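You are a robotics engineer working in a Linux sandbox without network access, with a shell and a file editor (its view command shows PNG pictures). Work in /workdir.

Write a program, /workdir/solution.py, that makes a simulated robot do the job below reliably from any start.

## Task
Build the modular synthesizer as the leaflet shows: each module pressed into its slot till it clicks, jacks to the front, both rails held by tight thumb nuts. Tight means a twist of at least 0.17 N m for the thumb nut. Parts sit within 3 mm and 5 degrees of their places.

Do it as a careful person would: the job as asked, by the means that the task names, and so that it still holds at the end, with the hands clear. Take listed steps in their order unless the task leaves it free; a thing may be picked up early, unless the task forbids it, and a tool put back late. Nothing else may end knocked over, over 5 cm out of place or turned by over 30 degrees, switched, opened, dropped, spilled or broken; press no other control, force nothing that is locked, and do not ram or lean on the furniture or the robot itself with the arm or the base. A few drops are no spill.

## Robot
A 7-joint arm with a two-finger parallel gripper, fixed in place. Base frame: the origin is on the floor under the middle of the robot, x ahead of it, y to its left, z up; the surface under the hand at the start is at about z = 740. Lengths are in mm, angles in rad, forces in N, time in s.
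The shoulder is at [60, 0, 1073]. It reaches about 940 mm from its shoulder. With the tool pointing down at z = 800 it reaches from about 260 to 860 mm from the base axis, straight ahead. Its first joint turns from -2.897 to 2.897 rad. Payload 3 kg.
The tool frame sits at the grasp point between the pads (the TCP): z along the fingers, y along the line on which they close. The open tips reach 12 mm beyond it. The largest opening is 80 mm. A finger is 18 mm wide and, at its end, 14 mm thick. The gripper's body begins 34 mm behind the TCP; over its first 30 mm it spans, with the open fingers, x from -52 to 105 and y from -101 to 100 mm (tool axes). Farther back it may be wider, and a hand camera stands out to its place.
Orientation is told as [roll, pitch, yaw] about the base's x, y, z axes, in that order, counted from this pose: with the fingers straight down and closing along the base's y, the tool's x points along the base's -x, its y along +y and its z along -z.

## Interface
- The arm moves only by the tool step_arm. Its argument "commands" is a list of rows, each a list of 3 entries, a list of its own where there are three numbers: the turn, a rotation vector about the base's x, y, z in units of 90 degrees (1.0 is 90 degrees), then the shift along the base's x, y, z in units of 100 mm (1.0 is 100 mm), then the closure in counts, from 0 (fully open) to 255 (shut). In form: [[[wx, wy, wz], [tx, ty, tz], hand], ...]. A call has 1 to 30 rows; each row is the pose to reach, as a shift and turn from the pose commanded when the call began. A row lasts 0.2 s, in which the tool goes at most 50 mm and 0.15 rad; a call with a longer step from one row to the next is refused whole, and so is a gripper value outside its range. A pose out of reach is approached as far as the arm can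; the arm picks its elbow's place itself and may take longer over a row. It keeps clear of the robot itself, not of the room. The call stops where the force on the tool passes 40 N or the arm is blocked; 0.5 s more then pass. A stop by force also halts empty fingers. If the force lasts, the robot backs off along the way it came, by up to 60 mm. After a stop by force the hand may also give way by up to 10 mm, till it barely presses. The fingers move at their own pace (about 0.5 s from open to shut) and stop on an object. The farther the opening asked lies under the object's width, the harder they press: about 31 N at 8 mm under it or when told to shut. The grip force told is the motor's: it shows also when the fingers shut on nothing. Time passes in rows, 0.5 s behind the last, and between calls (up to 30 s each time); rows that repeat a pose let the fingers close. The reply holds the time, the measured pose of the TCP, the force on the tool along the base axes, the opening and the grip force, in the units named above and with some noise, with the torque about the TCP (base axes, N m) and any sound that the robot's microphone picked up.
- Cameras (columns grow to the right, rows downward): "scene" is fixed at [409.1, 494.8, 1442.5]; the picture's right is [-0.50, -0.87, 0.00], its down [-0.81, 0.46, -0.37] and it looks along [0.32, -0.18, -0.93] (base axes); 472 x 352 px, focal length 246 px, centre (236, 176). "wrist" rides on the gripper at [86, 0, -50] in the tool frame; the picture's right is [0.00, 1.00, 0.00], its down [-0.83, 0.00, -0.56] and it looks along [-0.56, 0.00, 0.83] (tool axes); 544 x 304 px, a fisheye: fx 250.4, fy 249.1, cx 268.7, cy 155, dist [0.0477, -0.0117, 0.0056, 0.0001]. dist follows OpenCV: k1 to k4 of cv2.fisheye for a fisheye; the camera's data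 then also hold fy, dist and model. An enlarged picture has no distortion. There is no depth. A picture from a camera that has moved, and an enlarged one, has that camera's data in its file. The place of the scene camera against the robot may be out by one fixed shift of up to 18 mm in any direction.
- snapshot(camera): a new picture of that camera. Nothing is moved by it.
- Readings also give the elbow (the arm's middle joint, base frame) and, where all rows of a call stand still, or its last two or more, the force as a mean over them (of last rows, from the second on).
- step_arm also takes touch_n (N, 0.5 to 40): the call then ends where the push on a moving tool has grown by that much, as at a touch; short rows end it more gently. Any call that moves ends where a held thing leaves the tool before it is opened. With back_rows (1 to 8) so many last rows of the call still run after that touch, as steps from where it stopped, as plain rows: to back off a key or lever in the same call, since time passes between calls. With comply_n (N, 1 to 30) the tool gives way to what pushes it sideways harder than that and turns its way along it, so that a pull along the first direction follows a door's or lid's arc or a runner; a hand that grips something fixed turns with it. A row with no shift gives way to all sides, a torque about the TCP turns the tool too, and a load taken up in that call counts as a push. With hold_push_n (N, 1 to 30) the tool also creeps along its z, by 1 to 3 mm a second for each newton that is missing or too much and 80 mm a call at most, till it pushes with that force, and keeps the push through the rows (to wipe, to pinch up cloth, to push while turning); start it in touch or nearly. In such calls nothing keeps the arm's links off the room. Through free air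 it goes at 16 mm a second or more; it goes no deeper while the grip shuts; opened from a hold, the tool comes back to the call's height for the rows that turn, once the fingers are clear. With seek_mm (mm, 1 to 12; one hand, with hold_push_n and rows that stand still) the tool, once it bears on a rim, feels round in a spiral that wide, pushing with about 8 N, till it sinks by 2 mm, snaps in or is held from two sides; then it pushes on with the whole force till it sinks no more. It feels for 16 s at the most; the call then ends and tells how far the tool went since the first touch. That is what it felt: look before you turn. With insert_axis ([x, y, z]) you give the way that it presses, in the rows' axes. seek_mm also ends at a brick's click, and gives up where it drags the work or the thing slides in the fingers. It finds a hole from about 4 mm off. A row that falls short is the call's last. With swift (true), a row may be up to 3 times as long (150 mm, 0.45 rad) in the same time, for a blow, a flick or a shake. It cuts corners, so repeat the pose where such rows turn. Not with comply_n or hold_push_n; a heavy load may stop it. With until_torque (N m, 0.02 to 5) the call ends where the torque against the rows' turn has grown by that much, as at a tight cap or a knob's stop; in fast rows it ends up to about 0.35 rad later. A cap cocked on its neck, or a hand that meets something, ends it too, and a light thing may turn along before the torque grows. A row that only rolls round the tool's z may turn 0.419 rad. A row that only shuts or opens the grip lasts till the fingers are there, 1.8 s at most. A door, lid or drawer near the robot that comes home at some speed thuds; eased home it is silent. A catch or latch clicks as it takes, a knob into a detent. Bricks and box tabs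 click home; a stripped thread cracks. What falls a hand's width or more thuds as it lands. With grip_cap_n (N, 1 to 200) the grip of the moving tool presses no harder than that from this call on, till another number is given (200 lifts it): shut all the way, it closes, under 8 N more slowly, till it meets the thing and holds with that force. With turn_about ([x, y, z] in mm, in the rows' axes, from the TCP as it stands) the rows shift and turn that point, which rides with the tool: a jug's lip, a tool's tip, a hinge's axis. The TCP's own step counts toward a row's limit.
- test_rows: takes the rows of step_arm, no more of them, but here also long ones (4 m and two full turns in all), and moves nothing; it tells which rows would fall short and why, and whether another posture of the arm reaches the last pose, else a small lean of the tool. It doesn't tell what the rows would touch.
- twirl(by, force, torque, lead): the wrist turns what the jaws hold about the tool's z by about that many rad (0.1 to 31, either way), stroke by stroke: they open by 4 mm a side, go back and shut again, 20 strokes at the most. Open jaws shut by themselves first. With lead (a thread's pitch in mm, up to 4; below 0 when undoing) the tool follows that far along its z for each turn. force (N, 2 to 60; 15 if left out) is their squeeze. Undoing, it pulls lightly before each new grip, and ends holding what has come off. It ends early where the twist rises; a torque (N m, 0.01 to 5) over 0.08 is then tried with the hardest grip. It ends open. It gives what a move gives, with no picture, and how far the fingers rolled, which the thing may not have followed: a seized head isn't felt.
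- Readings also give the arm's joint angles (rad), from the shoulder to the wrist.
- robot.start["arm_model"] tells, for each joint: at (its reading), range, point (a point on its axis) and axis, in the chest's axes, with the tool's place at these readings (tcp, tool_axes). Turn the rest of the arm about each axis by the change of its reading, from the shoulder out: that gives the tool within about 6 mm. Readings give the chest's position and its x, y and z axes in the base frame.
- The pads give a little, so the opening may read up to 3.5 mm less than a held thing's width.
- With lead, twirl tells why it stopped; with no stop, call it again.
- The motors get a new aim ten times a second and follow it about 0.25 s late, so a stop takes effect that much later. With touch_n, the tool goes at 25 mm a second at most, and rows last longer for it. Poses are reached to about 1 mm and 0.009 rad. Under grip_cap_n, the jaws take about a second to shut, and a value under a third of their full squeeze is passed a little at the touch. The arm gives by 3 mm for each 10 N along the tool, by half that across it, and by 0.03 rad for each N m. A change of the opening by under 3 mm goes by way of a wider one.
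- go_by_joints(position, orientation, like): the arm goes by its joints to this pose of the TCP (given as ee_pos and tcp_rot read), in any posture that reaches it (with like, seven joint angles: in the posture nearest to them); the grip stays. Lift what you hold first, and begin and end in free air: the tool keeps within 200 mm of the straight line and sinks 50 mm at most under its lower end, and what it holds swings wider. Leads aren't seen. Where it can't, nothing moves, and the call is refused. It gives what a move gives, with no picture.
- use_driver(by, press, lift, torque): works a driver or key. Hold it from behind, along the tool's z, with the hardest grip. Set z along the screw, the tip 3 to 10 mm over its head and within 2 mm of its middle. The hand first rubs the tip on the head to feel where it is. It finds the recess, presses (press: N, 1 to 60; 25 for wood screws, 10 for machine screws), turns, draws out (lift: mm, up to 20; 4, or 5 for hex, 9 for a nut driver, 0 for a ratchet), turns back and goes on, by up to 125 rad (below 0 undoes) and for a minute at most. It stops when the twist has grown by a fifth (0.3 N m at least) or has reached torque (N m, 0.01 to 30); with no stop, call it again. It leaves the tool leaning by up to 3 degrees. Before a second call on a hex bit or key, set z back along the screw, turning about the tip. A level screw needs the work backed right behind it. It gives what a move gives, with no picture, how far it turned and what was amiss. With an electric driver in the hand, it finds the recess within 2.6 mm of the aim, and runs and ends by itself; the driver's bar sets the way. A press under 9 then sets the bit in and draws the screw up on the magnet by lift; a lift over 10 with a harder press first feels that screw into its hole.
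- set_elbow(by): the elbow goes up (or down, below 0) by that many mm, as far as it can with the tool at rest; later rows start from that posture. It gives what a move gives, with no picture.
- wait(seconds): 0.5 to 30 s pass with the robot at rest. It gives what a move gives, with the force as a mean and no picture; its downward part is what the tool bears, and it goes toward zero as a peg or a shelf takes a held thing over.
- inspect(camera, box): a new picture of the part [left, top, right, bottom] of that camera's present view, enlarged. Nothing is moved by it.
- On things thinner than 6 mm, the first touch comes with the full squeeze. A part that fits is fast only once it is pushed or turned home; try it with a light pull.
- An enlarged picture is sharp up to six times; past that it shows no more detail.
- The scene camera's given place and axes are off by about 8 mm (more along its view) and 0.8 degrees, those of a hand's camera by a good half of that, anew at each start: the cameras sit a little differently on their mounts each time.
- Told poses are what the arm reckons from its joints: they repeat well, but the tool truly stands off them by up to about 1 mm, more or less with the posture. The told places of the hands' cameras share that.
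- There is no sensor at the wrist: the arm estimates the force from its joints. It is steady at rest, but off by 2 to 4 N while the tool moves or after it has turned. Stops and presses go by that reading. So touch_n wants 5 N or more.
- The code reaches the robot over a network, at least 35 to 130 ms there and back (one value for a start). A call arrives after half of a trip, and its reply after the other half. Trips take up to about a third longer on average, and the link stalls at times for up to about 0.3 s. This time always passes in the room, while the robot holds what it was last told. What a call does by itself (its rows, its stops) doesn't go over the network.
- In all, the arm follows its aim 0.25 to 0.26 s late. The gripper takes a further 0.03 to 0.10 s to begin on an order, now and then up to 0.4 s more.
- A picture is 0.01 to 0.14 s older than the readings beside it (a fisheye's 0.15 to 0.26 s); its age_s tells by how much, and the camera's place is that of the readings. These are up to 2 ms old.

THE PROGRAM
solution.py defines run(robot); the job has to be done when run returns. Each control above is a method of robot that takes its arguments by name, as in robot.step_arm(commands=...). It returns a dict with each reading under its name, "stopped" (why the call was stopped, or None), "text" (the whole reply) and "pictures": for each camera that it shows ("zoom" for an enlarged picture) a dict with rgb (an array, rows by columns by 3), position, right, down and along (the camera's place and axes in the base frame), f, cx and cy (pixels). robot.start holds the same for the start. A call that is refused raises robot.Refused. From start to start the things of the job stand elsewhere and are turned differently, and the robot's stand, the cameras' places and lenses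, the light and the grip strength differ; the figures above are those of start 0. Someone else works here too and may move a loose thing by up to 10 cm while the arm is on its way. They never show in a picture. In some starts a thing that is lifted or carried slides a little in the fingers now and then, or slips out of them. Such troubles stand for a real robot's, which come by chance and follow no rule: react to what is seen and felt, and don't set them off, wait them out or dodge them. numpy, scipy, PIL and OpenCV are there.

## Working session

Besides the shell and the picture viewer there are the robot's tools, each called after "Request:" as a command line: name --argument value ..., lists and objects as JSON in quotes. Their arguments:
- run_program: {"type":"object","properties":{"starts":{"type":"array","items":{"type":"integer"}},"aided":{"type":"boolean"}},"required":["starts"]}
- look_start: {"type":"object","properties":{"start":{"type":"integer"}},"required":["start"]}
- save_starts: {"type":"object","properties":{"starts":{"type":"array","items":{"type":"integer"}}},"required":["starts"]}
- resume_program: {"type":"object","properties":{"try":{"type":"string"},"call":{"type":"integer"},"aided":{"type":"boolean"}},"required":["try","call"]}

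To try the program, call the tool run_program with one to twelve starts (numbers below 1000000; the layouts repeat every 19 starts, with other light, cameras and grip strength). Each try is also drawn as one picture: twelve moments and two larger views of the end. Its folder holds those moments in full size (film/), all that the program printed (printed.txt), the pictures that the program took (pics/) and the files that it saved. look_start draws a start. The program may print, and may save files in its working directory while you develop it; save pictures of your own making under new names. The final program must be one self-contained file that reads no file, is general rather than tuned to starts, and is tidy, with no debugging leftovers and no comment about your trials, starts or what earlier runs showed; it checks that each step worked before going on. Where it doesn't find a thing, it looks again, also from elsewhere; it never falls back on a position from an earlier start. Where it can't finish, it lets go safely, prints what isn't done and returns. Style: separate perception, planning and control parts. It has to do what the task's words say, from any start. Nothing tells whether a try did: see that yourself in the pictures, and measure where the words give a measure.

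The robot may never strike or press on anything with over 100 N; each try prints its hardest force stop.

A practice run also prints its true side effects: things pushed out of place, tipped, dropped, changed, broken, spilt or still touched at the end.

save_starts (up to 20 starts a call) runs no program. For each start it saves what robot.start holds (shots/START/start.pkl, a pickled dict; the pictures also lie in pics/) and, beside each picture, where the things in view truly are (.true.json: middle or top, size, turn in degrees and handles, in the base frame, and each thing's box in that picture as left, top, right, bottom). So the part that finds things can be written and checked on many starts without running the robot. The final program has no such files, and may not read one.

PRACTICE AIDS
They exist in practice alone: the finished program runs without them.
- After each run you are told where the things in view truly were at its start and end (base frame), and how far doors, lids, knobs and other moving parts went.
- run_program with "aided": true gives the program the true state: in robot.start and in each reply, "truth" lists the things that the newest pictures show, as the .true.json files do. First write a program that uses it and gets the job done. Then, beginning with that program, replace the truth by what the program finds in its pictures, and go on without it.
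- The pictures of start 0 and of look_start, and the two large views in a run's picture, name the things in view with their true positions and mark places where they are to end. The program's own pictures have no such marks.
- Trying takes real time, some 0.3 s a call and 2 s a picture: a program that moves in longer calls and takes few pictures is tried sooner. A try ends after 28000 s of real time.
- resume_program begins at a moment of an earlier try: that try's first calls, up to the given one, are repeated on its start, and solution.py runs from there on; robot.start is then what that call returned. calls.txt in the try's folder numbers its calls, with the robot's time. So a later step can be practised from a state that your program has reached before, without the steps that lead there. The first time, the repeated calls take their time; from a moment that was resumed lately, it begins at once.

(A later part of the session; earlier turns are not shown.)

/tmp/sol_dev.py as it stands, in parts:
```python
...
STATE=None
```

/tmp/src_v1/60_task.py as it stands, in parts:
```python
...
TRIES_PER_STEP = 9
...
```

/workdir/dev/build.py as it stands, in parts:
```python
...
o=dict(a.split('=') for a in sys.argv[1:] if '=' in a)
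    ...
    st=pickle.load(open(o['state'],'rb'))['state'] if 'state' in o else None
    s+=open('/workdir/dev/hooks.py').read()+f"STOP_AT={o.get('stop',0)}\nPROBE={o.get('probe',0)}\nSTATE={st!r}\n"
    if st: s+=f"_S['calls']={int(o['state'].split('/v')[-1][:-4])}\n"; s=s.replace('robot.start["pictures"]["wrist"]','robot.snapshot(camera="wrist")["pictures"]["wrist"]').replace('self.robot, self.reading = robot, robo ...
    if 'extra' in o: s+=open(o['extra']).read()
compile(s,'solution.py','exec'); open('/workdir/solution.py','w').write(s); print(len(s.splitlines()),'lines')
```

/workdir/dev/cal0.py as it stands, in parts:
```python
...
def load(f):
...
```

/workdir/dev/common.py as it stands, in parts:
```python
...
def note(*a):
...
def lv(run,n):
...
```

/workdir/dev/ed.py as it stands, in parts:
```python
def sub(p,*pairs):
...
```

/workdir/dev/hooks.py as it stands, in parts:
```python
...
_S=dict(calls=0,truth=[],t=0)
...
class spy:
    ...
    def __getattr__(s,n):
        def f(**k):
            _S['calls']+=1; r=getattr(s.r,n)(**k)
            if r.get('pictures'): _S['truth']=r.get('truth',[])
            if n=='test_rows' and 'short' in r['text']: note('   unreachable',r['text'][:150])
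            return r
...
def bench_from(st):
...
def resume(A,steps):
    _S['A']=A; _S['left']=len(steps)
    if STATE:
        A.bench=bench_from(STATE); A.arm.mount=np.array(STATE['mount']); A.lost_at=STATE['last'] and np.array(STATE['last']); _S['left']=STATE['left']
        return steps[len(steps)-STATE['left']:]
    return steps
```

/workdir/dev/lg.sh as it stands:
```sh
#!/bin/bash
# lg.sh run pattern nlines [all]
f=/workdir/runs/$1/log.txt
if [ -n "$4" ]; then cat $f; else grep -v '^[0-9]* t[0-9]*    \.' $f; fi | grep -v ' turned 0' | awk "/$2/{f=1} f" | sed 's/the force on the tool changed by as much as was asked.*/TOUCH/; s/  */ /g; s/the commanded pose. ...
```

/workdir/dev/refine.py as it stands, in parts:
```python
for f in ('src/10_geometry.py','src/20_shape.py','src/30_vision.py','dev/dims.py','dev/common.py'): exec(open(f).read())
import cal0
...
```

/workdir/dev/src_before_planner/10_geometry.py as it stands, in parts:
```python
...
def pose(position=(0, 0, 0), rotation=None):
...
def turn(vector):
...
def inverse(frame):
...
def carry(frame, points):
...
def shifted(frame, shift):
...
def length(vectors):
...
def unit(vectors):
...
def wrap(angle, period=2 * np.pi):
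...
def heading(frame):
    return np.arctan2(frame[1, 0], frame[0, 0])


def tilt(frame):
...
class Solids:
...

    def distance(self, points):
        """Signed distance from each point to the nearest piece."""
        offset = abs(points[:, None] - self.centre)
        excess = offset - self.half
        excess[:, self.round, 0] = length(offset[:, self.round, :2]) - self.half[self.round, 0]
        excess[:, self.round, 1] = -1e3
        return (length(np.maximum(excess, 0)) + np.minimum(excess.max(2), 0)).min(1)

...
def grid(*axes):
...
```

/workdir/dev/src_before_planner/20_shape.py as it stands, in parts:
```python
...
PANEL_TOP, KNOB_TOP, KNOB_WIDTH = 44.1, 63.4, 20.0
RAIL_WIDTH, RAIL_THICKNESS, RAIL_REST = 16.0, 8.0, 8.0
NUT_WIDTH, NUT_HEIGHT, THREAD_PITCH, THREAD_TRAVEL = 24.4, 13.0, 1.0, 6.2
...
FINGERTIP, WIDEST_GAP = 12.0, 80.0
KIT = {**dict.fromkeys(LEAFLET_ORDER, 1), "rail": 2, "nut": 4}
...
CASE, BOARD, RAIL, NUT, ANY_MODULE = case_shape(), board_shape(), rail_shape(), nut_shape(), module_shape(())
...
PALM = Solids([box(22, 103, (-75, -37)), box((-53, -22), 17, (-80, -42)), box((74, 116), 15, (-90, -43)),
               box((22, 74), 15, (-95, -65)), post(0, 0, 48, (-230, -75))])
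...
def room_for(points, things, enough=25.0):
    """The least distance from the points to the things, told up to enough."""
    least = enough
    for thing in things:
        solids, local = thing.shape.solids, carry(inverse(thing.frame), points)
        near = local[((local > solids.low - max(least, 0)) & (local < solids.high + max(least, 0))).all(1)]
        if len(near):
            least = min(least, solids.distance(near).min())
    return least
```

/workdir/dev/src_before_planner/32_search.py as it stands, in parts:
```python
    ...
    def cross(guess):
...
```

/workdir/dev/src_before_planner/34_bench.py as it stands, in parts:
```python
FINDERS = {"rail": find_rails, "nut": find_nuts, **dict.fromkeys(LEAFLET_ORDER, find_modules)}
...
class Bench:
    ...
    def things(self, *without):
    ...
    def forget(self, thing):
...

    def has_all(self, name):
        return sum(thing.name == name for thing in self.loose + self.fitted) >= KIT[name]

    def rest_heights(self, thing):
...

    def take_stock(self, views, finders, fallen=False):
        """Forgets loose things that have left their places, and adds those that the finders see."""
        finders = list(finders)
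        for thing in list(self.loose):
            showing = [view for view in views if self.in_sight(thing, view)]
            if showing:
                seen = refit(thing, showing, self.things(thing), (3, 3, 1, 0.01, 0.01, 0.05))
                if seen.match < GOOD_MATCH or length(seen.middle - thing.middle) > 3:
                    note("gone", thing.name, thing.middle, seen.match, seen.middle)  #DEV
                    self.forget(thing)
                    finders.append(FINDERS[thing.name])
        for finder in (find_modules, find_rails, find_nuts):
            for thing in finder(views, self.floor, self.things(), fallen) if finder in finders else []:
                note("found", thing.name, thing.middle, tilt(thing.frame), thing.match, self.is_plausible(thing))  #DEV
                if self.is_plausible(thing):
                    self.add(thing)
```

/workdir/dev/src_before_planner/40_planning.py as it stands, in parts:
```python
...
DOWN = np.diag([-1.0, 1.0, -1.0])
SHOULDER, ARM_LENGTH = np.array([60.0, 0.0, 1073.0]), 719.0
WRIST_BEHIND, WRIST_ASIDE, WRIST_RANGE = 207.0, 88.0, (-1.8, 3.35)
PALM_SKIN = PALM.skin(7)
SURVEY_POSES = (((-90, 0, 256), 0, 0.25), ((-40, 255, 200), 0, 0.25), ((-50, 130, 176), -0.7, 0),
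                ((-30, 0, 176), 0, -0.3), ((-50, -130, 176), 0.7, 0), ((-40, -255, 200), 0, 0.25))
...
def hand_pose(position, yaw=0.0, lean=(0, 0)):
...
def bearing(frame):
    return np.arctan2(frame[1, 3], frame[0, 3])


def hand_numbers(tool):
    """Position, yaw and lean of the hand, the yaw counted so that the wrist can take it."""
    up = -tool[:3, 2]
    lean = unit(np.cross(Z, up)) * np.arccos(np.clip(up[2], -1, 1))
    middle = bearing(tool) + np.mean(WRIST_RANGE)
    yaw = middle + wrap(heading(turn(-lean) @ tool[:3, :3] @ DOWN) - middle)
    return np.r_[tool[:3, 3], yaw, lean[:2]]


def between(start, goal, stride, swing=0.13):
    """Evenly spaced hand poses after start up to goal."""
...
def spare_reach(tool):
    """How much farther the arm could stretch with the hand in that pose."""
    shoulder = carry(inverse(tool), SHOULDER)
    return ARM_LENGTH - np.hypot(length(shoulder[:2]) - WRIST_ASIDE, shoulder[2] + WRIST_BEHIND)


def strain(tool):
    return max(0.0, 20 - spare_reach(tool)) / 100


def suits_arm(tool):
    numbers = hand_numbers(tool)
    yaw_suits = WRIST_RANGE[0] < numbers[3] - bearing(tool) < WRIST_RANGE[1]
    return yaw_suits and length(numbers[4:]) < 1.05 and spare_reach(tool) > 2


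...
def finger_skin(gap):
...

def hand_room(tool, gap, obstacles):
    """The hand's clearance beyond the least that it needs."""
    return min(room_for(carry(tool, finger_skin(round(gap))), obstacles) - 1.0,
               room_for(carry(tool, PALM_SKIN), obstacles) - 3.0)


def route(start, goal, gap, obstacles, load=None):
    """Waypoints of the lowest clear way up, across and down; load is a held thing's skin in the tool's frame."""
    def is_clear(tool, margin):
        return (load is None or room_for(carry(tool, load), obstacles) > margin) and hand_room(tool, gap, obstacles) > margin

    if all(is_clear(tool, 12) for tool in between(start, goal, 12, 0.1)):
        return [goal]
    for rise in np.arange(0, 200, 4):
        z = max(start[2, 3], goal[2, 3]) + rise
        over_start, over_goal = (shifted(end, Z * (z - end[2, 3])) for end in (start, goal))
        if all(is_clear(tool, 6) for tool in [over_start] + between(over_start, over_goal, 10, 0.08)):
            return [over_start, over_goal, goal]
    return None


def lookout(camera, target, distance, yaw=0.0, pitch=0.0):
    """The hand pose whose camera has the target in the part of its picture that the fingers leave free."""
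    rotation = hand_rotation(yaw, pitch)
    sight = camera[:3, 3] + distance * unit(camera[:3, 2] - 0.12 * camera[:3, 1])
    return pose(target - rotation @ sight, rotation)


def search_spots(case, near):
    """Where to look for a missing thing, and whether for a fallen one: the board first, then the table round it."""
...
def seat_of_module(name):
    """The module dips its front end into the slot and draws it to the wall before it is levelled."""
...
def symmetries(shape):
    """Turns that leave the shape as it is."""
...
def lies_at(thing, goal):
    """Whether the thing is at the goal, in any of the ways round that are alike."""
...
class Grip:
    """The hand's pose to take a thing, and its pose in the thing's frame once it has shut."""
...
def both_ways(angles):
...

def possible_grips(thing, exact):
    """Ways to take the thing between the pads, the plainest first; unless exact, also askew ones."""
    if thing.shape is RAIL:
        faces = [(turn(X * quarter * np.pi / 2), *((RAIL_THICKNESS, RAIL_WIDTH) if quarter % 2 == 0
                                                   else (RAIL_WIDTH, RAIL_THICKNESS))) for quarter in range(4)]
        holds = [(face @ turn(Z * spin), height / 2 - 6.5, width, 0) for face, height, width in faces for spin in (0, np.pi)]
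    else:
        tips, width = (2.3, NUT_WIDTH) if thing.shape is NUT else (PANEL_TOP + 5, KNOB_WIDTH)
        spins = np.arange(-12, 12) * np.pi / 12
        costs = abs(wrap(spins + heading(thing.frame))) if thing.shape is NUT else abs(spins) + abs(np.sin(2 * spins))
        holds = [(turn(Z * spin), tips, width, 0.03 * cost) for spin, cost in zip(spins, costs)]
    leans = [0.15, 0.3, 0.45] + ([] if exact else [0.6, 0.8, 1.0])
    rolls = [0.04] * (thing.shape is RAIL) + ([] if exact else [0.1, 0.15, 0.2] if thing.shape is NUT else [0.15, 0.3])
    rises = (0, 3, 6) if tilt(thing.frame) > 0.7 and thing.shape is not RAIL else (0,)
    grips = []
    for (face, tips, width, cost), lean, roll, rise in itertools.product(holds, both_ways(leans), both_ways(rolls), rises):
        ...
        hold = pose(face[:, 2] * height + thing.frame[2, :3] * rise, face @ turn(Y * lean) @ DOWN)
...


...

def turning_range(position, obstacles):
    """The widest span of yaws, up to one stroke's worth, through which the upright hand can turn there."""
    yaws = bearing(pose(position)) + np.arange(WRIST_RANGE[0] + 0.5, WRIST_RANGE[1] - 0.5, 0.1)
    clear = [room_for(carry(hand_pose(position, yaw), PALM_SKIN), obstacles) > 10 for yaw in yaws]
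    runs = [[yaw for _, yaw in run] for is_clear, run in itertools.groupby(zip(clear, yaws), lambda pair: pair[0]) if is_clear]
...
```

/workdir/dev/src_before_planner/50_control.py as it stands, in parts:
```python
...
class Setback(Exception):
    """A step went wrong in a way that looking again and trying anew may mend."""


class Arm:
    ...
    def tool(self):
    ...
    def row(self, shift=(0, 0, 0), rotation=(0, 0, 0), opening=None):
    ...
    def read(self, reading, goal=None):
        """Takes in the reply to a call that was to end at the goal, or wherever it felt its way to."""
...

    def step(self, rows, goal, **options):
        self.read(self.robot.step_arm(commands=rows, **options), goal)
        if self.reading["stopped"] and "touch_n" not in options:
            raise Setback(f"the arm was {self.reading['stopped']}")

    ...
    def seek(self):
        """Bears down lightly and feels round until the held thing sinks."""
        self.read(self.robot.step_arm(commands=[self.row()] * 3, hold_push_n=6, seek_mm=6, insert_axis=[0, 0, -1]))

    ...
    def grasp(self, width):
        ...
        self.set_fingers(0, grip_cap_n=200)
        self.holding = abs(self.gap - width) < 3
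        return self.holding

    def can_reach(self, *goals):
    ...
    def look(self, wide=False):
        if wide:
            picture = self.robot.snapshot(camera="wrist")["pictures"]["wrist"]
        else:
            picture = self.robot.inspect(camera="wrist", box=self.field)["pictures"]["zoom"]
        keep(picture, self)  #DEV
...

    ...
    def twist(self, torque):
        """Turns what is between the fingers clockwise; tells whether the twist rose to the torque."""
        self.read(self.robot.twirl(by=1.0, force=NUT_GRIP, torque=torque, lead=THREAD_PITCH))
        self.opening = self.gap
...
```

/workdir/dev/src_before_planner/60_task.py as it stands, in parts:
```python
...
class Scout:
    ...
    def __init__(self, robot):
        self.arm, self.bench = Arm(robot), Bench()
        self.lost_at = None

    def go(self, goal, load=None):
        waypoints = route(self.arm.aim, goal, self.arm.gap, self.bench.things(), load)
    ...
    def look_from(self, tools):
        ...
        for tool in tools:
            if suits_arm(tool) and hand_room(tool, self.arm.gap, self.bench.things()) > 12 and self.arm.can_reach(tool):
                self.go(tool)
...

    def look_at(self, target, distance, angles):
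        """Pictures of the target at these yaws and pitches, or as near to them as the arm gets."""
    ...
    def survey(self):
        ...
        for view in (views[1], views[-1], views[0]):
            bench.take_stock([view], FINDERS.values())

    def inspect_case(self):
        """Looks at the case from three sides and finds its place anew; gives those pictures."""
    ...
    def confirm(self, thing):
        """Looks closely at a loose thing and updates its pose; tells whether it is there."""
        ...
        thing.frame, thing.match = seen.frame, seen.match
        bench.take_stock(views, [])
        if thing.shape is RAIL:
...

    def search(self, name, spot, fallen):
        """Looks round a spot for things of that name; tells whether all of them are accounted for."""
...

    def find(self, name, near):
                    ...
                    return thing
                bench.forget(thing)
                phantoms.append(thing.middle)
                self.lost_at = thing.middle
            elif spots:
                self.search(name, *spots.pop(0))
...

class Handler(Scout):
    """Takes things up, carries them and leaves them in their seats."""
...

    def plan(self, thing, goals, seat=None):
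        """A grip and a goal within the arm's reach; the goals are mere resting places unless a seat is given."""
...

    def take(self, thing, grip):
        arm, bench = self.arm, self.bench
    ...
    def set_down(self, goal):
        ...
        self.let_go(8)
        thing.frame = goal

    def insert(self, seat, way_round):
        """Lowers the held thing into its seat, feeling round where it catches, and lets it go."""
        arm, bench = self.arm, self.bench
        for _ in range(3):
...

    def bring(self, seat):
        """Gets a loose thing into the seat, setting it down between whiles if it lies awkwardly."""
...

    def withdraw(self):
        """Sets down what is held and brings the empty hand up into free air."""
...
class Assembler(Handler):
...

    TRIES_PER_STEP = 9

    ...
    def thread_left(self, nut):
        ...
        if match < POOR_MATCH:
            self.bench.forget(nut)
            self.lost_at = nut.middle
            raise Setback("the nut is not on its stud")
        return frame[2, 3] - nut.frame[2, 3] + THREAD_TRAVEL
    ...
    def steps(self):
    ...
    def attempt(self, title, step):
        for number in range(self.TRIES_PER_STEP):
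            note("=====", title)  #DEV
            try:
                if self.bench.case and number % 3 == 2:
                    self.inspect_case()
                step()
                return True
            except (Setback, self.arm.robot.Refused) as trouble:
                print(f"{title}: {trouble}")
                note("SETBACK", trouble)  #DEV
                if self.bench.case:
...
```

```bash
cd /workdir && cat > /tmp/e1.py <<'EOF'
exec(open('/workdir/dev/ed.py').read())
sub('10_geometry.py','''    return np.arctan2(frame[1, 0], frame[0, 0])''','''    return np.arctan2(frame[..., 1, 0], frame[..., 0, 0])''')
s=open('/workdir/src/40_planning.py').read()
a=s.index('def possible_grips'); b=s.index('def turning_range')
new='''def pad_places(thing, exact):
    """Where the pads can go: frames at the fingertips with z toward the hand, each with its width and a cost."""
    def face(centre, roll, tips, spin):
        return pose(centre, turn(X * roll)) @ pose(Z * tips, turn(Z * spin))

    if thing.shape is RAIL:
        sections = [(RAIL_THICKNESS, RAIL_WIDTH), (RAIL_WIDTH, RAIL_THICKNESS)] * 2
        return [(face(0, quarter * np.pi / 2, height / 2 - 6.5, spin), width, 0)
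                for quarter, (height, width) in enumerate(sections) for spin in (0, np.pi)]
    spins = np.arange(-12, 12) * np.pi / 12
    if thing.shape is NUT:
        return [(face(0, roll, tips, spin), NUT_WIDTH, 0.03 * abs(wrap(spin + heading(thing.frame))))
                for roll, tips in ((0, 2.3), (np.pi, 1.5 - NUT_HEIGHT)) for spin in spins]
    knob = [(face(0, 0, PANEL_TOP + 5, spin), KNOB_WIDTH, 0.03 * (abs(spin) + abs(np.sin(2 * spin)))) for spin in spins]
    body = [(face((x, y * side, z), roll * side, tips, spin), width, 0.5)
            for (x, y, z), roll, tips, width in BODY_GRIPS for side in SIDES for spin in (0, np.pi)]
    return knob if exact else knob + body


def possible_grips(thing, bench, exact):
    """Clear ways to take the thing between the pads, the plainest first; unless exact, also askew ones."""
    is_rail, is_tumbled = thing.shape is RAIL, 0.7 < tilt(thing.frame) < 2.4
    leans = [0.15, 0.3, 0.45] + ([] if exact else [0.6, 0.8, 1.0, 1.2, 1.4])
    rolls = [0.04] * is_rail + ([] if exact else [0.1, 0.2] if thing.shape is NUT else [0.15, 0.3])
    rises = (0, 3, 6) if is_tumbled and not is_rail else (0,)
    lean, roll, rise = grid(both_ways(leans), both_ways(rolls), rises).T
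    height = FINGERTIP * np.cos(lean) + 9 * abs(np.sin(lean)) + 27 * abs(roll) * (not is_rail)
    stances = np.array([pose(Z * h, turn(Y * a) @ DOWN) @ pose(Z * 9, turn(X * b)) @ pose(-Z * 9)
                        for h, a, b in zip(height, lean, roll)])
    grips = []
    for face, width, cost in pad_places(thing, exact):
        holds = face @ stances
        holds[:, :3, 3] += np.outer(rise, thing.frame[2, :3])
        tools = thing.frame @ holds
        costs = cost + lean ** 2 + 4 * roll ** 2 + 2 * (1 + tools[:, 2, 2]) + 0.02 * rise + strain(tools)
        grips += [Grip(tools[n], holds[n], width, width + play, costs[n] + extra)
                  for n in np.flatnonzero(suits_arm(tools)) for play, extra in ((14, 0), (6, 0.06))]
    grips.sort(key=lambda grip: grip.cost)
    return (grip for grip in grips if has_room(grip.tool, grip.opening, bench.things()))


def transfers(thing, grips, goals, bench, release):
    """Pairs of a grip and a goal at which the hand has room to let the thing go; earlier goals are preferred."""
    ways, obstacles = symmetries(thing.shape), bench.things(thing)
    ends = np.array([goal @ way for goal in goals for way in ways])
    ranks = np.arange(len(ends)) // len(ways)
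    for grip in grips if len(ends) else ():
        tools = ends @ grip.hold
        effort = abs(hand_numbers(tools)[:, 3] - hand_numbers(grip.tool)[3]) + 10 * strain(tools) + 0.2 * ranks
        fair = suits_arm(tools) & ((tools[:, 2, :3] @ PALM_CORNERS.T).min(1) + tools[:, 2, 3] > bench.floor)
        tried = [n for n in np.argsort(effort) if fair[n]][:40]
        clear = (n for n in tried if has_room(shifted(tools[n], Z * max(release + 1, 3)), grip.width + 5, obstacles))
        yield from ((grip, ends[n]) for n in itertools.islice(clear, 2))


def resting_rolls(thing):
    """How far from upright the thing may be let go to come to rest upright or, failing that, on its side."""
    if thing.shape is RAIL:
        return 0, 0.7
    return (0, 0.2, 0.35, 1.57, 1.8) if thing.shape is NUT else (0, 0.2, 1.5, 1.65, 2.0, 2.3, 2.6)


def resting_places(thing, bench, roll, shun=None):
    """Free places on the board to set the thing down with that roll, the handiest first, none near the thing shun."""
    if thing.shape is RAIL:
        spots, spins = grid((-150, -135, -175), [0], [RAIL_REST]), [np.pi / 2]
    else:
        spots = grid((-165, -120, -50, 20), both_ways((215, 265, 315))[1:], [0])
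        spins = [0] if thing.shape is NUT and not roll else np.arange(4) * np.pi / 2
    skin, others, places = thing.shape.solids.skin(8), bench.things(thing)[1:], []
    for spot, spin, side in itertools.product(spots, spins, SIDES if roll else [0]):
        rotation = turn(Z * spin) @ turn(X * roll * side)
        place = pose(spot - [*rotation[:2] @ thing.shape.middle, min(skin @ rotation[2])], rotation)
        points = carry(bench.case.frame @ place, skin)
        on_board = (abs(carry(place, skin)[:, :2] - BOARD.solids.centre[0, :2]) < BOARD.solids.half[0, :2] + 5).all()
        if on_board and room_for(points, others) > 15 and (shun is None or room_for(points, [shun], 99) > 80):
            places.append(bench.case.frame @ place)
    return sorted(places, key=lambda place: length(place[:3, 3] - thing.middle) + 300 * place[0, 2] + 2 * roll * place[0, 3])


def neighbours(thing, bench):
    """The loose things that may keep the hand from the thing, the nearest first."""
    skin = carry(thing.frame, thing.shape.solids.skin(8))
    gaps = {other: room_for(skin, [other], 70) for other in bench.loose if other is not thing}
    return sorted((other for other in gaps if gaps[other] < 70), key=gaps.get)


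'''
open('/workdir/src/40_planning.py','w').write(s[:a]+new+s[b:])
sub('40_planning.py',
'''PALM_SKIN = PALM.skin(7)
''','''PALM_SKIN, PALM_CORNERS = PALM.skin(7), PALM.skin(60)
BODY_GRIPS = (((0, 0, KNOB_TOP / 2), np.pi / 2, -4, KNOB_TOP), ((-26, 0, PANEL_TOP / 2), np.pi / 2, -4, PANEL_TOP),
              ((0, -1.35, PANEL_TOP / 2), 2.25, -8, 56.5), ((0, 0, 0), np.pi, -20, 32.6))
''',
'''    return np.arctan2(frame[1, 3], frame[0, 3])''','''    return np.arctan2(frame[..., 1, 3], frame[..., 0, 3])''',
'''    """Position, yaw and lean of the hand, the yaw counted so that the wrist can take it."""
    up = -tool[:3, 2]
    lean = unit(np.cross(Z, up)) * np.arccos(np.clip(up[2], -1, 1))
    middle = bearing(tool) + np.mean(WRIST_RANGE)
    yaw = middle + wrap(heading(turn(-lean) @ tool[:3, :3] @ DOWN) - middle)
    return np.r_[tool[:3, 3], yaw, lean[:2]]
''','''    """Position, yaw and lean of the hand, the yaw counted so that the wrist can take it; also for many poses."""
    up = -tool[..., :3, 2]
    lean = unit(np.cross(Z, up)) * np.arccos(np.clip(up[..., 2:], -1, 1))
    middle = bearing(tool) + np.mean(WRIST_RANGE)
    yaw = middle + wrap(heading(turn(-lean) @ tool[..., :3, :3] @ DOWN) - middle)
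    return np.concatenate([tool[..., :3, 3], yaw[..., None], lean[..., :2]], -1)
''',
'''    shoulder = carry(inverse(tool), SHOULDER)
    return ARM_LENGTH - np.hypot(length(shoulder[:2]) - WRIST_ASIDE, shoulder[2] + WRIST_BEHIND)
''','''    shoulder = np.einsum("...i,...ij->...j", SHOULDER - tool[..., :3, 3], tool[..., :3, :3])
    return ARM_LENGTH - np.hypot(length(shoulder[..., :2]) - WRIST_ASIDE, shoulder[..., 2] + WRIST_BEHIND)
''',
'''    return max(0.0, 20 - spare_reach(tool)) / 100''','''    return np.maximum(0.0, 20 - spare_reach(tool)) / 100''',
'''    numbers = hand_numbers(tool)
    yaw_suits = WRIST_RANGE[0] < numbers[3] - bearing(tool) < WRIST_RANGE[1]
    return yaw_suits and length(numbers[4:]) < 1.05 and spare_reach(tool) > 2
''','''    yaw = hand_numbers(tool)[..., 3] - bearing(tool)
    return (WRIST_RANGE[0] < yaw) & (yaw < WRIST_RANGE[1]) & (tool[..., 2, 2] < -0.5) & (spare_reach(tool) > 2)
''',
'''def route(start, goal''','''def has_room(tool, gap, obstacles):
    """Whether the hand is clear there and on its way in and out."""
    return all(hand_room(tool @ pose(-Z * back), gap, obstacles) > 0 for back in (0, 8, 16, 30))


def route(start, goal''')

sub('34_bench.py',
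'''    def has_all(self, name):
        return sum(thing.name == name for thing in self.loose + self.fitted) >= KIT[name]
''','''    def missing(self):
        return [name for name in KIT if sum(thing.name == name for thing in self.loose + self.fitted) < KIT[name]]
''',
'''    def take_stock(self, views, finders, fallen=False):
        """Forgets loose things that have left their places, and adds those that the finders see."""
        finders = list(finders)
''','''    def take_stock(self, views, fallen=False, also=()):
        """Forgets loose things that have left their places, and looks for the missing ones and those named in also."""
''',
'''                    finders.append(FINDERS[thing.name])
''','''        finders = [FINDERS[name] for name in (*self.missing(), *also)]
''')

sub('50_control.py',
'''    """A step went wrong in a way that looking again and trying anew may mend."""
''','''    """A step went wrong in a way that looking again and trying anew may mend; it uses up so many tries."""

    def __init__(self, message, tries=1):
        super().__init__(message)
        self.tries = tries
''',
'''    def step(self, rows, goal, **options):
        self.read(self.robot.step_arm(commands=rows, **options), goal)
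''','''    def call(self, control, **arguments):
        try:
            return getattr(self.robot, control)(**arguments)
        except self.robot.Refused as refusal:
            raise Setback(f"the robot refused: {refusal}") from refusal

    def step(self, rows, goal, **options):
        self.read(self.call("step_arm", commands=rows, **options), goal)
''',
'''self.robot.step_arm(commands=[self.row()] * 3,''','''self.call("step_arm", commands=[self.row()] * 3,''',
'''        self.holding = abs(self.gap - width) < 3''','''        self.holding = abs(self.gap - width) < max(3, 0.1 * width)''',
'''self.robot.snapshot(camera="wrist")''','''self.call("snapshot", camera="wrist")''',
'''self.robot.inspect(camera="wrist", box''','''self.call("inspect", camera="wrist", box''',
'''self.robot.twirl(by=1.0''','''self.call("twirl", by=1.0''')

s=open('/workdir/src/60_task.py').read()
a=s.index('    def search(self'); b=s.index('class Handler')
s=s[:a]+'''    def search(self, spot, fallen):
        """Looks round a spot for the parts that are missing, from somewhat other sides each time."""
        if self.bench.missing():
            swing = next(self.swings) if fallen else 0
            angles = [(swing, 0.4), (1.2 + swing, 0.15), (swing, -0.05), (-1.1 + swing, 0.15)]
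            views = self.look_at(np.r_[spot[:2], self.bench.floor + 20], 290, angles if fallen else angles[:1])
            if len(views) > fallen:
                self.bench.take_stock(views, fallen)

    def find(self, name, near):
        """A loose thing of that name, freshly seen; one that was lost comes first."""
        bench, phantoms, lost_at = self.bench, [], self.lost_at
        spots = search_spots(bench.case, near if lost_at is None else lost_at)
        while True:
            if self.lost_at is not None:
                near, self.lost_at = self.lost_at, None
                self.search(near, False)
                self.search(near, True)
            bench.loose = [t for t in bench.loose if sum(length(t.middle - place) < 8 for place in phantoms) < 2]
            known = [thing for thing in bench.loose if thing.name == name]
            if known and len(phantoms) < 8:
                thing = min(known, key=lambda t: length(t.middle - near) - 3 * t.middle[2])
                if self.confirm(thing):
                    return thing
                self.lose(thing)
                phantoms.append(thing.middle)
            elif spots:
                self.search(*spots.pop(0))
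            else:
                self.lost_at = lost_at
                raise Setback(f"no {name} is to be seen", tries=5)

    def lose(self, thing):
        self.bench.forget(thing)
        self.lost_at = thing.middle


'''+s[b:]
a=s.index('    def plan(self'); b=s.index('    def take(self')
s=s[:a]+'''    def plan(self, thing, grips, goals, release=0.0):
        """One of the grips and one of the goals, both within the arm's reach."""
        for grip, goal in itertools.islice(transfers(thing, grips, goals, self.bench, release), 40):
            end = goal @ grip.hold
            if self.arm.can_reach(grip.tool @ pose(-Z * 30), grip.tool, shifted(end, Z * 60), end):
                return grip, goal
        return None, None

    def plan_rest(self, thing, grips, shun=None):
        """One of the grips and a free place that leave the thing as nearly upright as can be."""
        plans = (self.plan(thing, grips, resting_places(thing, self.bench, roll, shun)) for roll in resting_rolls(thing))
        return next(((grip, goal) for grip, goal in plans if grip), (None, None))

'''+s[b:]
a=s.index('    def bring(self'); b=s.index('    def withdraw(self')
s=s[:a]+'''    def shift(self, thing, shun=None):
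        """Moves a loose thing to a handier place, if the hand can get at it."""
        grip, goal = self.plan_rest(thing, list(possible_grips(thing, self.bench, exact=False)), shun)
        if grip:
            self.take(thing, grip)
            self.set_down(goal)
        return bool(grip)

    def bring(self, seat):
        """Gets a loose thing into the seat; if it lies awkwardly, it or its neighbours are shifted first."""
        bench = self.bench
        for _ in range(6):
            thing = self.find(seat.name, (bench.case.frame @ seat.frame)[:3, 3])
            place = bench.case.frame @ seat.frame
            if lies_at(thing, place):
                return thing
            grip, goal = self.plan(thing, possible_grips(thing, bench, exact=True), [place], seat.release)
            if grip:
                self.take(thing, grip)
                self.insert(seat, inverse(bench.case.frame) @ goal)
                return thing
            if not (self.shift(thing) or any(self.confirm(t) and self.shift(t, thing) for t in neighbours(thing, bench))):
                self.lose(thing)
                break
        raise Setback(f"the hand cannot get at the {seat.name}", tries=3)

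    def put_back(self):
        """Sets the held thing down on a free place, or else where it was taken."""
        grip, goal = self.plan_rest(self.held, [Grip(self.arm.aim, self.hold, self.arm.gap, self.arm.gap, 0)])
        self.set_down(goal if grip else self.held.frame)

'''+s[b:]
open('/workdir/src/60_task.py','w').write(s)
sub('60_task.py',
'''        self.lost_at = None

    def go(''','''        self.lost_at, self.swings = None, itertools.cycle((0, 0.4, -0.3))

    def go(''',
'''bench.take_stock([view], FINDERS.values())''','''bench.take_stock([view], also=KIT)''',
'''bench.take_stock(views, [])''','''bench.take_stock(views)''',
'''        bench.forget(thing)
        self.lost_at = thing.middle
        if not is_still''','''        self.lose(thing)
        if not is_still''',
'''        thing.frame = goal

''','''        thing.frame = goal
        if abs(goal[2, 2]) < 0.99:
            self.lose(thing)

''',
'''            self.lost_at = thing.middle
            raise Setback(f"the {thing.name} does not lie in its place")''','''            self.lose(thing)
            raise Setback(f"the {thing.name} does not lie in its place")''',
'''            self.bench.forget(nut)
            self.lost_at = nut.middle
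''','''            self.lose(nut)
''',
'''    TRIES_PER_STEP = 9''','''    TRIES_PER_STEP = 10''',
'''        for number in range(self.TRIES_PER_STEP):
            note("=====", title)  #DEV
            try:
                if self.bench.case and number % 3 == 2:
                    self.inspect_case()
                step()
                return True
            except (Setback, self.arm.robot.Refused) as trouble:
                print(f"{title}: {trouble}")
''','''        setbacks = []
        while sum(setback.tries for setback in setbacks) < self.TRIES_PER_STEP:
            note("=====", title)  #DEV
            try:
                if self.bench.case and len(setbacks) % 3 == 2:
                    self.inspect_case()
                step()
                return True
            except Setback as trouble:
                setbacks.append(trouble)
                print(f"{title}: {trouble}")
''')
EOF
python3 /tmp/e1.py && cat > dev/t_plan.py <<'EOF'
exec(open('/workdir/dev/env.py').read())
VERBOSE=False
def plan(thing,grips,goals,b,rel=0): return next(transfers(thing,grips,goals,b,rel),(None,None))
def chain(b,th,seat):
    for k in range(6):
        t0=time.time()
        g,goal=plan(th,possible_grips(th,b,True),[b.case.frame@seat.frame],b,seat.release)
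        if g: print('   exact',hand_numbers(g.tool)[3:],'%.1fs'%(time.time()-t0)); return k
        def shift(th,shun=None):
            grips=list(possible_grips(th,b,False))
            for roll in resting_rolls(th):
                g,goal=plan(th,grips,resting_places(th,b,roll,shun),b)
                if g:
                    print('   shift',th.name,len(grips),'w',g.width,hand_numbers(g.tool)[3:],'->',hand_numbers(goal@g.hold)[3:],'roll',roll,carry(inverse(b.case.frame),goal[:3,3]),goal[:2,2],'%.1fs'%(time.time()-t0))
                    to=0 if roll<1 else (1.571 if th.shape is NUT else 1.507 if roll<1.7 else 2.007)
                    if roll:
                        ax=unit(np.cross(Z,goal[:3,2])); R=turn(ax*(to-tilt(goal)))@goal[:3,:3]
                        goal=pose(goal[:3,3],R); goal[2,3]=b.floor-min(th.shape.solids.skin(4)@R[2])
                    th.frame=goal; return True
            print('   no shift',th.name,len(grips),'%.1fs'%(time.time()-t0))
        if not (shift(th) or any(shift(o,th) for o in neighbours(th,b))): print('   FAIL'); return None
if __name__=='__main__' and len(sys.argv)==1:
  if not os.path.exists('/workdir/dev/fallen.pkl'):
    out=[]
    for R,key,ns in (('029_start97','oscillator',(141,144,147,150)),('029_start98','noise',(70,73,76,79)),('029_start99','oscillator',(42,45,48,51)),('029_start101','noise',(111,114,117,120)),('029_start102','oscillator',(42,45,48,51))):
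        vs=[lv(R,n) for n in ns]; b=vs[0].bench; b.take_stock(vs,True)
        L=lambda ts:[(t.name,t.frame.tolist(),float(t.match)) for t in ts if t]
        out.append((R,key,dict(case=L([b.case]),leaflet=L([b.leaflet]),loose=L(b.loose),fitted=L(b.fitted))))
    pickle.dump(out,open('/workdir/dev/fallen.pkl','wb'))
  for R,key,st in pickle.load(open('/workdir/dev/fallen.pkl','rb')):
    b=bench_from(st); th=[t for t in b.loose if t.name==key][0]
    print(R,key,carry(inverse(b.case.frame),th.middle),np.degrees(tilt(th.frame)),th.frame[:3,2]); chain(b,th,seat_of_module(key))
EOF
time python3 dev/t_plan.py
```

```text
029_start97 oscillator [-225.51 -166.34    7.48] 112.41061426186762 [-0.92  0.01 -0.38]
   shift oscillator 642 w 63.4 [ 1.56  0.01 -0.24] -> [1.57 0.   0.22] roll 1.5 [-133.38 -265.     16.26] [-1.  0.] 27.4s
   shift oscillator 1046 w 20.0 [ 3.14 -0.   -0.71] -> [3.14 0.   0.8 ] roll 0 [-165. -265.    0.] [0. 0.] 36.8s
   exact [ 1.57  0.   -0.  ] 0.1s
029_start98 noise [-54.4  401.48   7.54] 118.17983252229713 [-0.    0.88 -0.47]
   shift noise 44 w 63.4 [ 3.47 -0.05 -0.76] -> [ 1.67 -0.78 -0.39] roll 1.5 [-196.62  265.     16.26] [ 1. -0.] 5.8s
   shift noise 248 w 44.1 [ 1.57 -0.   -0.06] -> [ 1.57 -0.   -0.07] roll 1.5 [-196.62  265.     16.26] [ 1. -0.] 16.8s
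   shift noise 248 w 44.1 [ 1.57 -0.   -0.06] -> [ 1.57 -0.   -0.07] roll 1.5 [-196.62  265.     16.26] [ 1. -0.] 16.6s
   shift noise 248 w 44.1 [ 1.57 -0.   -0.06] -> [ 1.57 -0.   -0.07] roll 1.5 [-196.62  265.     16.26] [ 1. -0.] 18.0s
   shift noise 248 w 44.1 [ 1.57 -0.   -0.06] -> [ 1.57 -0.   -0.07] roll 1.5 [-196.62  265.     16.26] [ 1. -0.] 18.2s
   shift noise 248 w 44.1 [ 1.57 -0.   -0.06] -> [ 1.57 -0.   -0.07] roll 1.5 [-196.62  265.     16.26] [ 1. -0.] 17.2s
029_start99 oscillator [-18.38 -44.75  66.54] 127.09542907463108 [ 0.07  0.79 -0.6 ]
   shift oscillator 845 w 56.5 [-0.27 -0.07  0.28] -> [-1.57 -0.   -0.6 ] roll 1.5 [-196.62 -265.     16.26] [ 1. -0.] 29.7s
   shift oscillator 916 w 20.0 [3.14 0.   0.31] -> [ 3.14 -0.   -1.  ] roll 0.2 [-171.3  -265.      3.24] [ 0.2 -0. ] 33.0s
   exact [-1.57  0.    0.  ] 0.0s
029_start101 noise [-43.76 360.97  16.56] 84.87137041093003 [0.03 1.   0.09]
   shift noise 208 w 44.1 [-0.03 -0.06  0.  ] -> [ 1.57 -0.   -0.08] roll 1.5 [-133.38  265.     16.26] [-1.  0.] 12.4s
   shift noise 623 w 20.0 [ 3.14 -0.   -0.71] -> [3.14 0.   0.8 ] roll 0 [-165.  315.    0.] [0. 0.] 26.9s
   exact [ 1.57  0.   -0.  ] 0.0s
029_start102 oscillator [ -49.02 -278.72   20.88] 87.22078269271567 [-0.   -1.    0.05]
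   no shift oscillator 0 22.2s
   shift output 233 w 20.0 [-1.58  0.45  0.  ] -> [ 0.   0.  -0.6] roll 0 [-165.  215.    0.] [0. 0.] 53.6s
   shift oscillator 74 w 44.1 [-0.   -0.2   0.01] -> [ 0.   -0.22 -0.  ] roll 1.5 [-120.   -233.38   16.26] [ 0. -1.] 19.0s
   shift oscillator 431 w 20.0 [ 1.63  0.31 -0.25] -> [ 0.23 -0.29  0.97] roll 0.2 [-158.7  -265.      3.24] [-0.2 -0. ] 20.6s
   exact [-1.57  0.   -0.  ] 0.0s
real	7m53.083s
user	7m38.830s
sys	0m6.775s
```

```bash
cd /workdir && cat > /tmp/e2.py <<'EOF'
exec(open('/workdir/dev/ed.py').read())
sub('20_shape.py',
'''    least = enough
    for thing in things:
        solids, local = thing.shape.solids, carry(inverse(thing.frame), points)
        near = local[((local > solids.low - max(least, 0)) & (local < solids.high + max(least, 0))).all(1)]
        if len(near):
            least = min(least, solids.distance(near).min())
    return least
''','''    least, columns = enough, np.ascontiguousarray(points.T)
    low, high = columns.min(1), columns.max(1)
    for thing in things:
        solids, axes = thing.shape.solids, thing.frame[:3, :3]
        middle, half = ((low + high) / 2 - thing.frame[:3, 3]) @ axes, (high - low) / 2 @ abs(axes)
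        pieces = np.flatnonzero((abs(middle - solids.centre) < half + solids.half + max(least, 0)).all(1))
        local = axes.T @ (columns - thing.frame[:3, 3:]) if len(pieces) else None
        for piece in pieces:
            near = (abs(local - solids.centre[piece, :, None]) < solids.half[piece, :, None] + max(least, 0)).all(0)
            if near.any():
                least = min(least, solids.distance(local.T[near], [piece]).min())
    return least


def is_clear(points, things, margin):
    return room_for(points, things, margin) >= margin
''')
sub('10_geometry.py',
'''    def distance(self, points):
        """Signed distance from each point to the nearest piece."""
        offset = abs(points[:, None] - self.centre)
        excess = offset - self.half
        excess[:, self.round, 0] = length(offset[:, self.round, :2]) - self.half[self.round, 0]
        excess[:, self.round, 1] = -1e3
''','''    def distance(self, points, pieces=slice(None)):
        """Signed distance from each point to the nearest of the pieces."""
        offset, half, is_round = abs(points[:, None] - self.centre[pieces]), self.half[pieces], self.round[pieces]
        excess = offset - half
        excess[:, is_round, 0] = length(offset[:, is_round, :2]) - half[is_round, 0]
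        excess[:, is_round, 1] = -1e3
''')
s=open('/workdir/src/40_planning.py').read()
a=s.index('def hand_room'); b=s.index('def lookout')
s=s[:a]+'''def hand_is_clear(tool, gap, obstacles, margin=0.0):
    """Whether the hand has that much room beyond the least that it needs."""
    return (is_clear(carry(tool, finger_skin(round(gap))), obstacles, margin + 1)
            and is_clear(carry(tool, PALM_SKIN), obstacles, margin + 3))


def has_room(tool, gap, obstacles):
    """Whether the hand is clear there and on its way in and out."""
    return all(hand_is_clear(tool @ pose(-Z * back), gap, obstacles) for back in (0, 8, 16, 30))


def route(start, goal, gap, obstacles, load=None):
    """Waypoints of the lowest clear way up, across and down; load is a held thing's skin in the tool's frame."""
    def passes(tool, margin):
        return (load is None or is_clear(carry(tool, load), obstacles, margin)) and hand_is_clear(tool, gap, obstacles, margin)

    if all(passes(tool, 12) for tool in between(start, goal, 12, 0.1)):
        return [goal]
    for rise in np.arange(0, 200, 4):
        z = max(start[2, 3], goal[2, 3]) + rise
        over_start, over_goal = (shifted(end, Z * (z - end[2, 3])) for end in (start, goal))
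        if all(passes(tool, 6) for tool in [over_start] + between(over_start, over_goal, 10, 0.08)):
            return [over_start, over_goal, goal]
    return None


'''+s[b:]
open('/workdir/src/40_planning.py','w').write(s)
sub('40_planning.py',
'''room_for(points, others) > 15 and (shun is None or room_for(points, [shun], 99) > 80)''','''is_clear(points, others, 15) and (shun is None or is_clear(points, [shun], 80))''',
'''+ 300 * place[0, 2] + 2 * roll''','''+ 1000 * place[0, 2] + 2 * roll''',
'''room_for(carry(hand_pose(position, yaw), PALM_SKIN), obstacles) > 10''','''is_clear(carry(hand_pose(position, yaw), PALM_SKIN), obstacles, 10)''')
sub('60_task.py','hand_room(tool, self.arm.gap, self.bench.things()) > 12','hand_is_clear(tool, self.arm.gap, self.bench.things(), 12)')
EOF
python3 /tmp/e2.py && grep -n "hand_room" src/*.py; time python3 dev/t_plan.py
```

```text
029_start97 oscillator [-225.51 -166.34    7.48] 112.41061426186762 [-0.92  0.01 -0.38]
   shift oscillator 642 w 63.4 [ 1.56  0.01 -0.24] -> [1.57 0.   0.22] roll 1.5 [-133.38 -265.     16.26] [-1.  0.] 4.8s
   shift oscillator 1046 w 20.0 [ 3.14 -0.   -0.71] -> [3.14 0.   0.8 ] roll 0 [-165. -265.    0.] [0. 0.] 4.4s
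   exact [ 1.57  0.   -0.  ] 0.0s
029_start98 noise [-54.4  401.48   7.54] 118.17983252229713 [-0.    0.88 -0.47]
   shift noise 44 w 63.4 [ 3.47 -0.05 -0.76] -> [ 1.67 -0.78 -0.39] roll 1.5 [-196.62  265.     16.26] [ 1. -0.] 1.0s
   shift noise 248 w 44.1 [ 1.57 -0.   -0.06] -> [-0.   -0.07  0.  ] roll 1.5 [-120.   -233.38   16.26] [-0. -1.] 2.7s
   shift noise 403 w 20.0 [ 1.63  0.31 -0.25] -> [ 0.23 -0.29  0.97] roll 0.2 [-158.7  -265.      3.24] [-0.2  0. ] 4.1s
   exact [-1.57 -0.   -0.  ] 0.0s
029_start99 oscillator [-18.38 -44.75  66.54] 127.09542907463108 [ 0.07  0.79 -0.6 ]
   shift oscillator 845 w 56.5 [-0.27 -0.07  0.28] -> [-1.57 -0.   -0.6 ] roll 1.5 [-196.62 -265.     16.26] [ 1. -0.] 6.9s
   shift oscillator 916 w 20.0 [3.14 0.   0.31] -> [ 3.14 -0.   -1.  ] roll 0.2 [-171.3  -265.      3.24] [ 0.2 -0. ] 5.2s
   exact [-1.57  0.    0.  ] 0.0s
029_start101 noise [-43.76 360.97  16.56] 84.87137041093003 [0.03 1.   0.09]
   shift noise 208 w 44.1 [-0.03 -0.06  0.  ] -> [ 1.57 -0.   -0.08] roll 1.5 [-133.38  265.     16.26] [-1.  0.] 1.6s
   shift noise 623 w 20.0 [ 3.14 -0.   -0.71] -> [3.14 0.   0.8 ] roll 0 [-165.  315.    0.] [0. 0.] 2.9s
   exact [ 1.57  0.   -0.  ] 0.0s
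029_start102 oscillator [ -49.02 -278.72   20.88] 87.22078269271567 [-0.   -1.    0.05]
   no shift oscillator 0 3.3s
   shift output 233 w 20.0 [-1.58  0.45  0.  ] -> [ 0.   0.  -0.6] roll 0 [-165.  215.    0.] [0. 0.] 8.1s
   shift oscillator 74 w 44.1 [-0.   -0.2   0.01] -> [ 0.   -0.22 -0.  ] roll 1.5 [-120.   -233.38   16.26] [ 0. -1.] 2.5s
   shift oscillator 431 w 20.0 [ 1.63  0.31 -0.25] -> [ 0.23 -0.29  0.97] roll 0.2 [-158.7  -265.      3.24] [-0.2 -0. ] 4.0s
   exact [-1.57  0.   -0.  ] 0.0s
real	0m49.120s
user	0m49.019s
sys	0m0.080s
```

```bash
cd /workdir && python3 - <<'EOF'
s=open('dev/hooks.py').read()
s=s.replace("        return steps[len(steps)-STATE['left']:]","        if LOST: A.lost_at=A.arm.tool[:3,3]\n        if LEFT: STATE['left']=_S['left']=LEFT\n        return steps[len(steps)-STATE['left']:]")
s=s.replace("_S['calls']+=1; r=","_S['calls']+=1; _S['n']=_S.get('n',0)+1; assert _S['n']<LIMIT,'call limit'; r=")
open('dev/hooks.py','w').write(s)
s=open('dev/build.py').read()
s=s.replace("PROBE={o.get('probe',0)}\\n","PROBE={o.get('probe',0)}\\nLOST={o.get('lost',0)}\\nLEFT={o.get('left',0)}\\nLIMIT={o.get('limit',1500)}\\n")
open('dev/build.py','w').write(s)
EOF
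ls runs/029_start97 | grep '^v0[3-6]' | tr '\n' ' '; grep -h "DROP\|SETBACK" runs/029_start{97,98,99,101,102}/log.txt | grep -v "to be seen" | head -20; python3 dev/build.py state=runs/029_start99/v040.pkl lost=1 stop=12 limit=250
```

```text
v033.pkl v036.pkl v040.pkl v046.pkl v052.pkl v055.pkl v058.pkl v061.pkl v063.pkl v066.pkl v069.pkl 28 t38 SETBACK the oscillator has been moved
46 t57 DROP oscillator call 46 row 6 -> [-227. -166.    9.] yaw 179.0 tilt 112
46 t57 SETBACK dropped
162 t259 SETBACK the hand cannot get at the oscillator
1342 t2388 SETBACK the hand cannot get at the oscillator
61 t80 SETBACK the part has slipped out of the fingers
34 t45 DROP oscillator call 34 row 10 -> [-19. -44.  66.] yaw 56.0 tilt 127
34 t45 SETBACK dropped
28 t37 SETBACK the oscillator has been moved
46 t57 DROP oscillator call 46 row 7 -> [-125. -167.   34.] yaw -84.0 tilt 0
46 t57 SETBACK dropped
103 t121 DROP noise call 103 row 7 -> [-44. 359.  19.] yaw -92.0 tilt 86
103 t121 SETBACK dropped
222 t336 SETBACK the hand cannot get at the noise
303 t456 SETBACK the hand cannot get at the noise
357 t538 SETBACK the hand cannot get at the noise
381 t570 SETBACK the hand cannot get at the noise
683 t1103 SETBACK the hand cannot get at the noise
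707 t1132 SETBACK the hand cannot get at the noise
740 t1170 SETBACK the hand cannot get at the noise
1854 lines
```

Request:
resume_program --try "029_start99" --call 40 --aided true

```text
start 99: the program ran to its end; ended at 245 s after 110 calls; force stops 0; side effects: none; picture: runs/030_start99/film.png
truly, at the start (base frame, mm): clamp rail middle [556.0, 160.0, 766.0], turned -90.0 degrees; clamp rail middle [508.0, 160.0, 766.0], turned -90.0 degrees; oscillator module middle [630.0, -105.0, 786.0], turned -90.0 degrees; noise module middle [630.0, 490.0, 786.0], turned -90.0 degrees; filter module middle [612.0, 436.0, 786.0], turned -87.0 degrees; envelope module middle [630.0, 360.0, 786.0], turned -90.0 degrees; delay module middle [630.0, -170.0, 786.0], turned -90.0 degrees; output module middle [630.0, -40.0, 786.0], turned -90.0 degrees; thumb nut middle [745.0, 430.0, 760.0], turned -90.0 degrees; thumb nut middle [745.0, 360.0, 760.0], turned -90.0 degrees; thumb nut middle [745.0, -40.0, 760.0], turned -90.0 degrees; thumb nut middle [745.0, -110.0, 760.0], turned -90.0 degrees; grey kit board middle [630.0, 160.0, 753.0], turned -90.0 degrees; module case middle [682.0, 160.0, 790.0], turned -90.0 degrees
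truly, at the end (base frame, mm): clamp rail middle [556.0, 160.0, 766.0], turned -90.0 degrees; clamp rail middle [508.0, 160.0, 766.0], turned -90.0 degrees; oscillator module middle [682.0, 257.0, 794.0], turned -90.0 degrees; noise module middle [630.0, 490.0, 786.0], turned -90.0 degrees; filter module middle [612.0, 436.0, 786.0], turned -87.0 degrees; envelope module middle [630.0, 360.0, 786.0], turned -90.0 degrees; delay module middle [630.0, -170.0, 786.0], turned -90.0 degrees; output module middle [630.0, -40.0, 786.0], turned -90.0 degrees; thumb nut middle [745.0, 430.0, 760.0], turned -90.0 degrees; thumb nut middle [745.0, 360.0, 760.0], turned -90.0 degrees; thumb nut middle [745.0, -40.0, 760.0], turned -90.0 degrees; thumb nut middle [745.0, -110.0, 760.0], turned -90.0 degrees; module case middle [682.0, 160.0, 790.0], turned -90.0 degrees; grey kit board middle [630.0, 160.0, 753.0], turned -90.0 degrees; synthesizer leaflet middle [912.0, 172.0, 873.0], turned -92.0 degrees
oscillator module: the oscillator does not sit right between the fingers
The synthesizer is built.
```

```bash
cd /workdir && W=200 dev/lg.sh 030_start99 '=====' 60
```

```text
42 t0 ===== oscillator module
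46 t54 found delay [673.91 117.58 794.48] 0.06 0.49 False
57 t65 found output [513.02 40.97 729.92] 1.1 0.57 False
57 t65 found oscillator [663.37 115.76 820.03] 2.22 0.56 True
57 t65 found noise [563.25 131.91 828.18] 1.12 0.47 True
57 t65 found noise [562.99 171.62 828. ] 1.11 0.44 True
57 t65 found noise [534.58 58.64 772.65] 1.1 0.43 False
69 t105 confirm oscillator [663.5 115.55 820.93] [ 0.38 -0.15 1.01 -0.18 0.76 0.01] 0.56 | err [ 0.5 -0.45 1.93] yaw 56.0 tilt 127
70 t105 take oscillator [665.67 109.43 838.52 -0.27 -0.08 0.29] 70.5 0.74
73 t116 still [ 0.14 0.5 -2.19 0.46 -1.03 -0.03] 0.68
75 t120 SETBACK the oscillator does not sit right between the fingers
77 t124 ===== oscillator module
93 t140 found oscillator [657.63 103.37 821.46] 1.52 0.55 True
93 t140 found output [851.6 263.67 787.42] 1.3 0.42 False
105 t176 confirm oscillator [657.89 103.51 821.83] [ 0.25 0.15 0.29 0.17 0.19 -0.03] 0.61 | err [-0.11 -0.49 0.83] yaw -64.0 tilt 87
106 t176 take oscillator [664.44 135. 823.57 1.38 -0.7 0.18] 34.0 1.18
109 t188 still [-1.2 0.38 0.41 -0.45 -0.21 -0.07] 0.66
115 t200 held oscillator [-1.02 -0.16 -0.34 -0.31 0.68 -0.24] 0.52 | err [-1.06 0.56 0.11] yaw 180.0 tilt 0
123 t209 confirm oscillator [518.17 -54.61 785.34] [ 1.42 -0.07 0.18 -0. 0. -0.07] 0.65 | err [ 0.17 -0.61 -0.66] yaw 180.0 tilt 0
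124 t209 take oscillator [518.17 -54.61 814.74 -1.57 -0. 0. ] 34.0 0.0
127 t214 still [ 0.62 -0.83 0.36 -0.06 -0.07 0.04] 0.75
132 t224 held oscillator [-0.4 0.29 0.16 0.02 0.07 0.25] 0.64 | err [ 0.46 0.74 -0.49] yaw -90.0 tilt 1
132 t224 case [681.92 160.18 754.03] [-0.04 -0.12 0.57 0. 0. -0.03] 0.77 | err [-0.08 0.18 0.43] yaw -90.0 tilt 0
144 t241 pressed oscillator 1.27
149 t244 sits oscillator [-0.14 0.36 -0.06 -0. 0. 0.03] 0.77 [] | err [-0.07 1.03 -0.13] yaw -90.0 tilt 0
149 t244 case [681.84 160.54 753.66] [-0.13 0.24 0.19 0. 0. -0.03] 0.76 | err [-0.16 0.54 0.06] yaw -90.0 tilt 0
```

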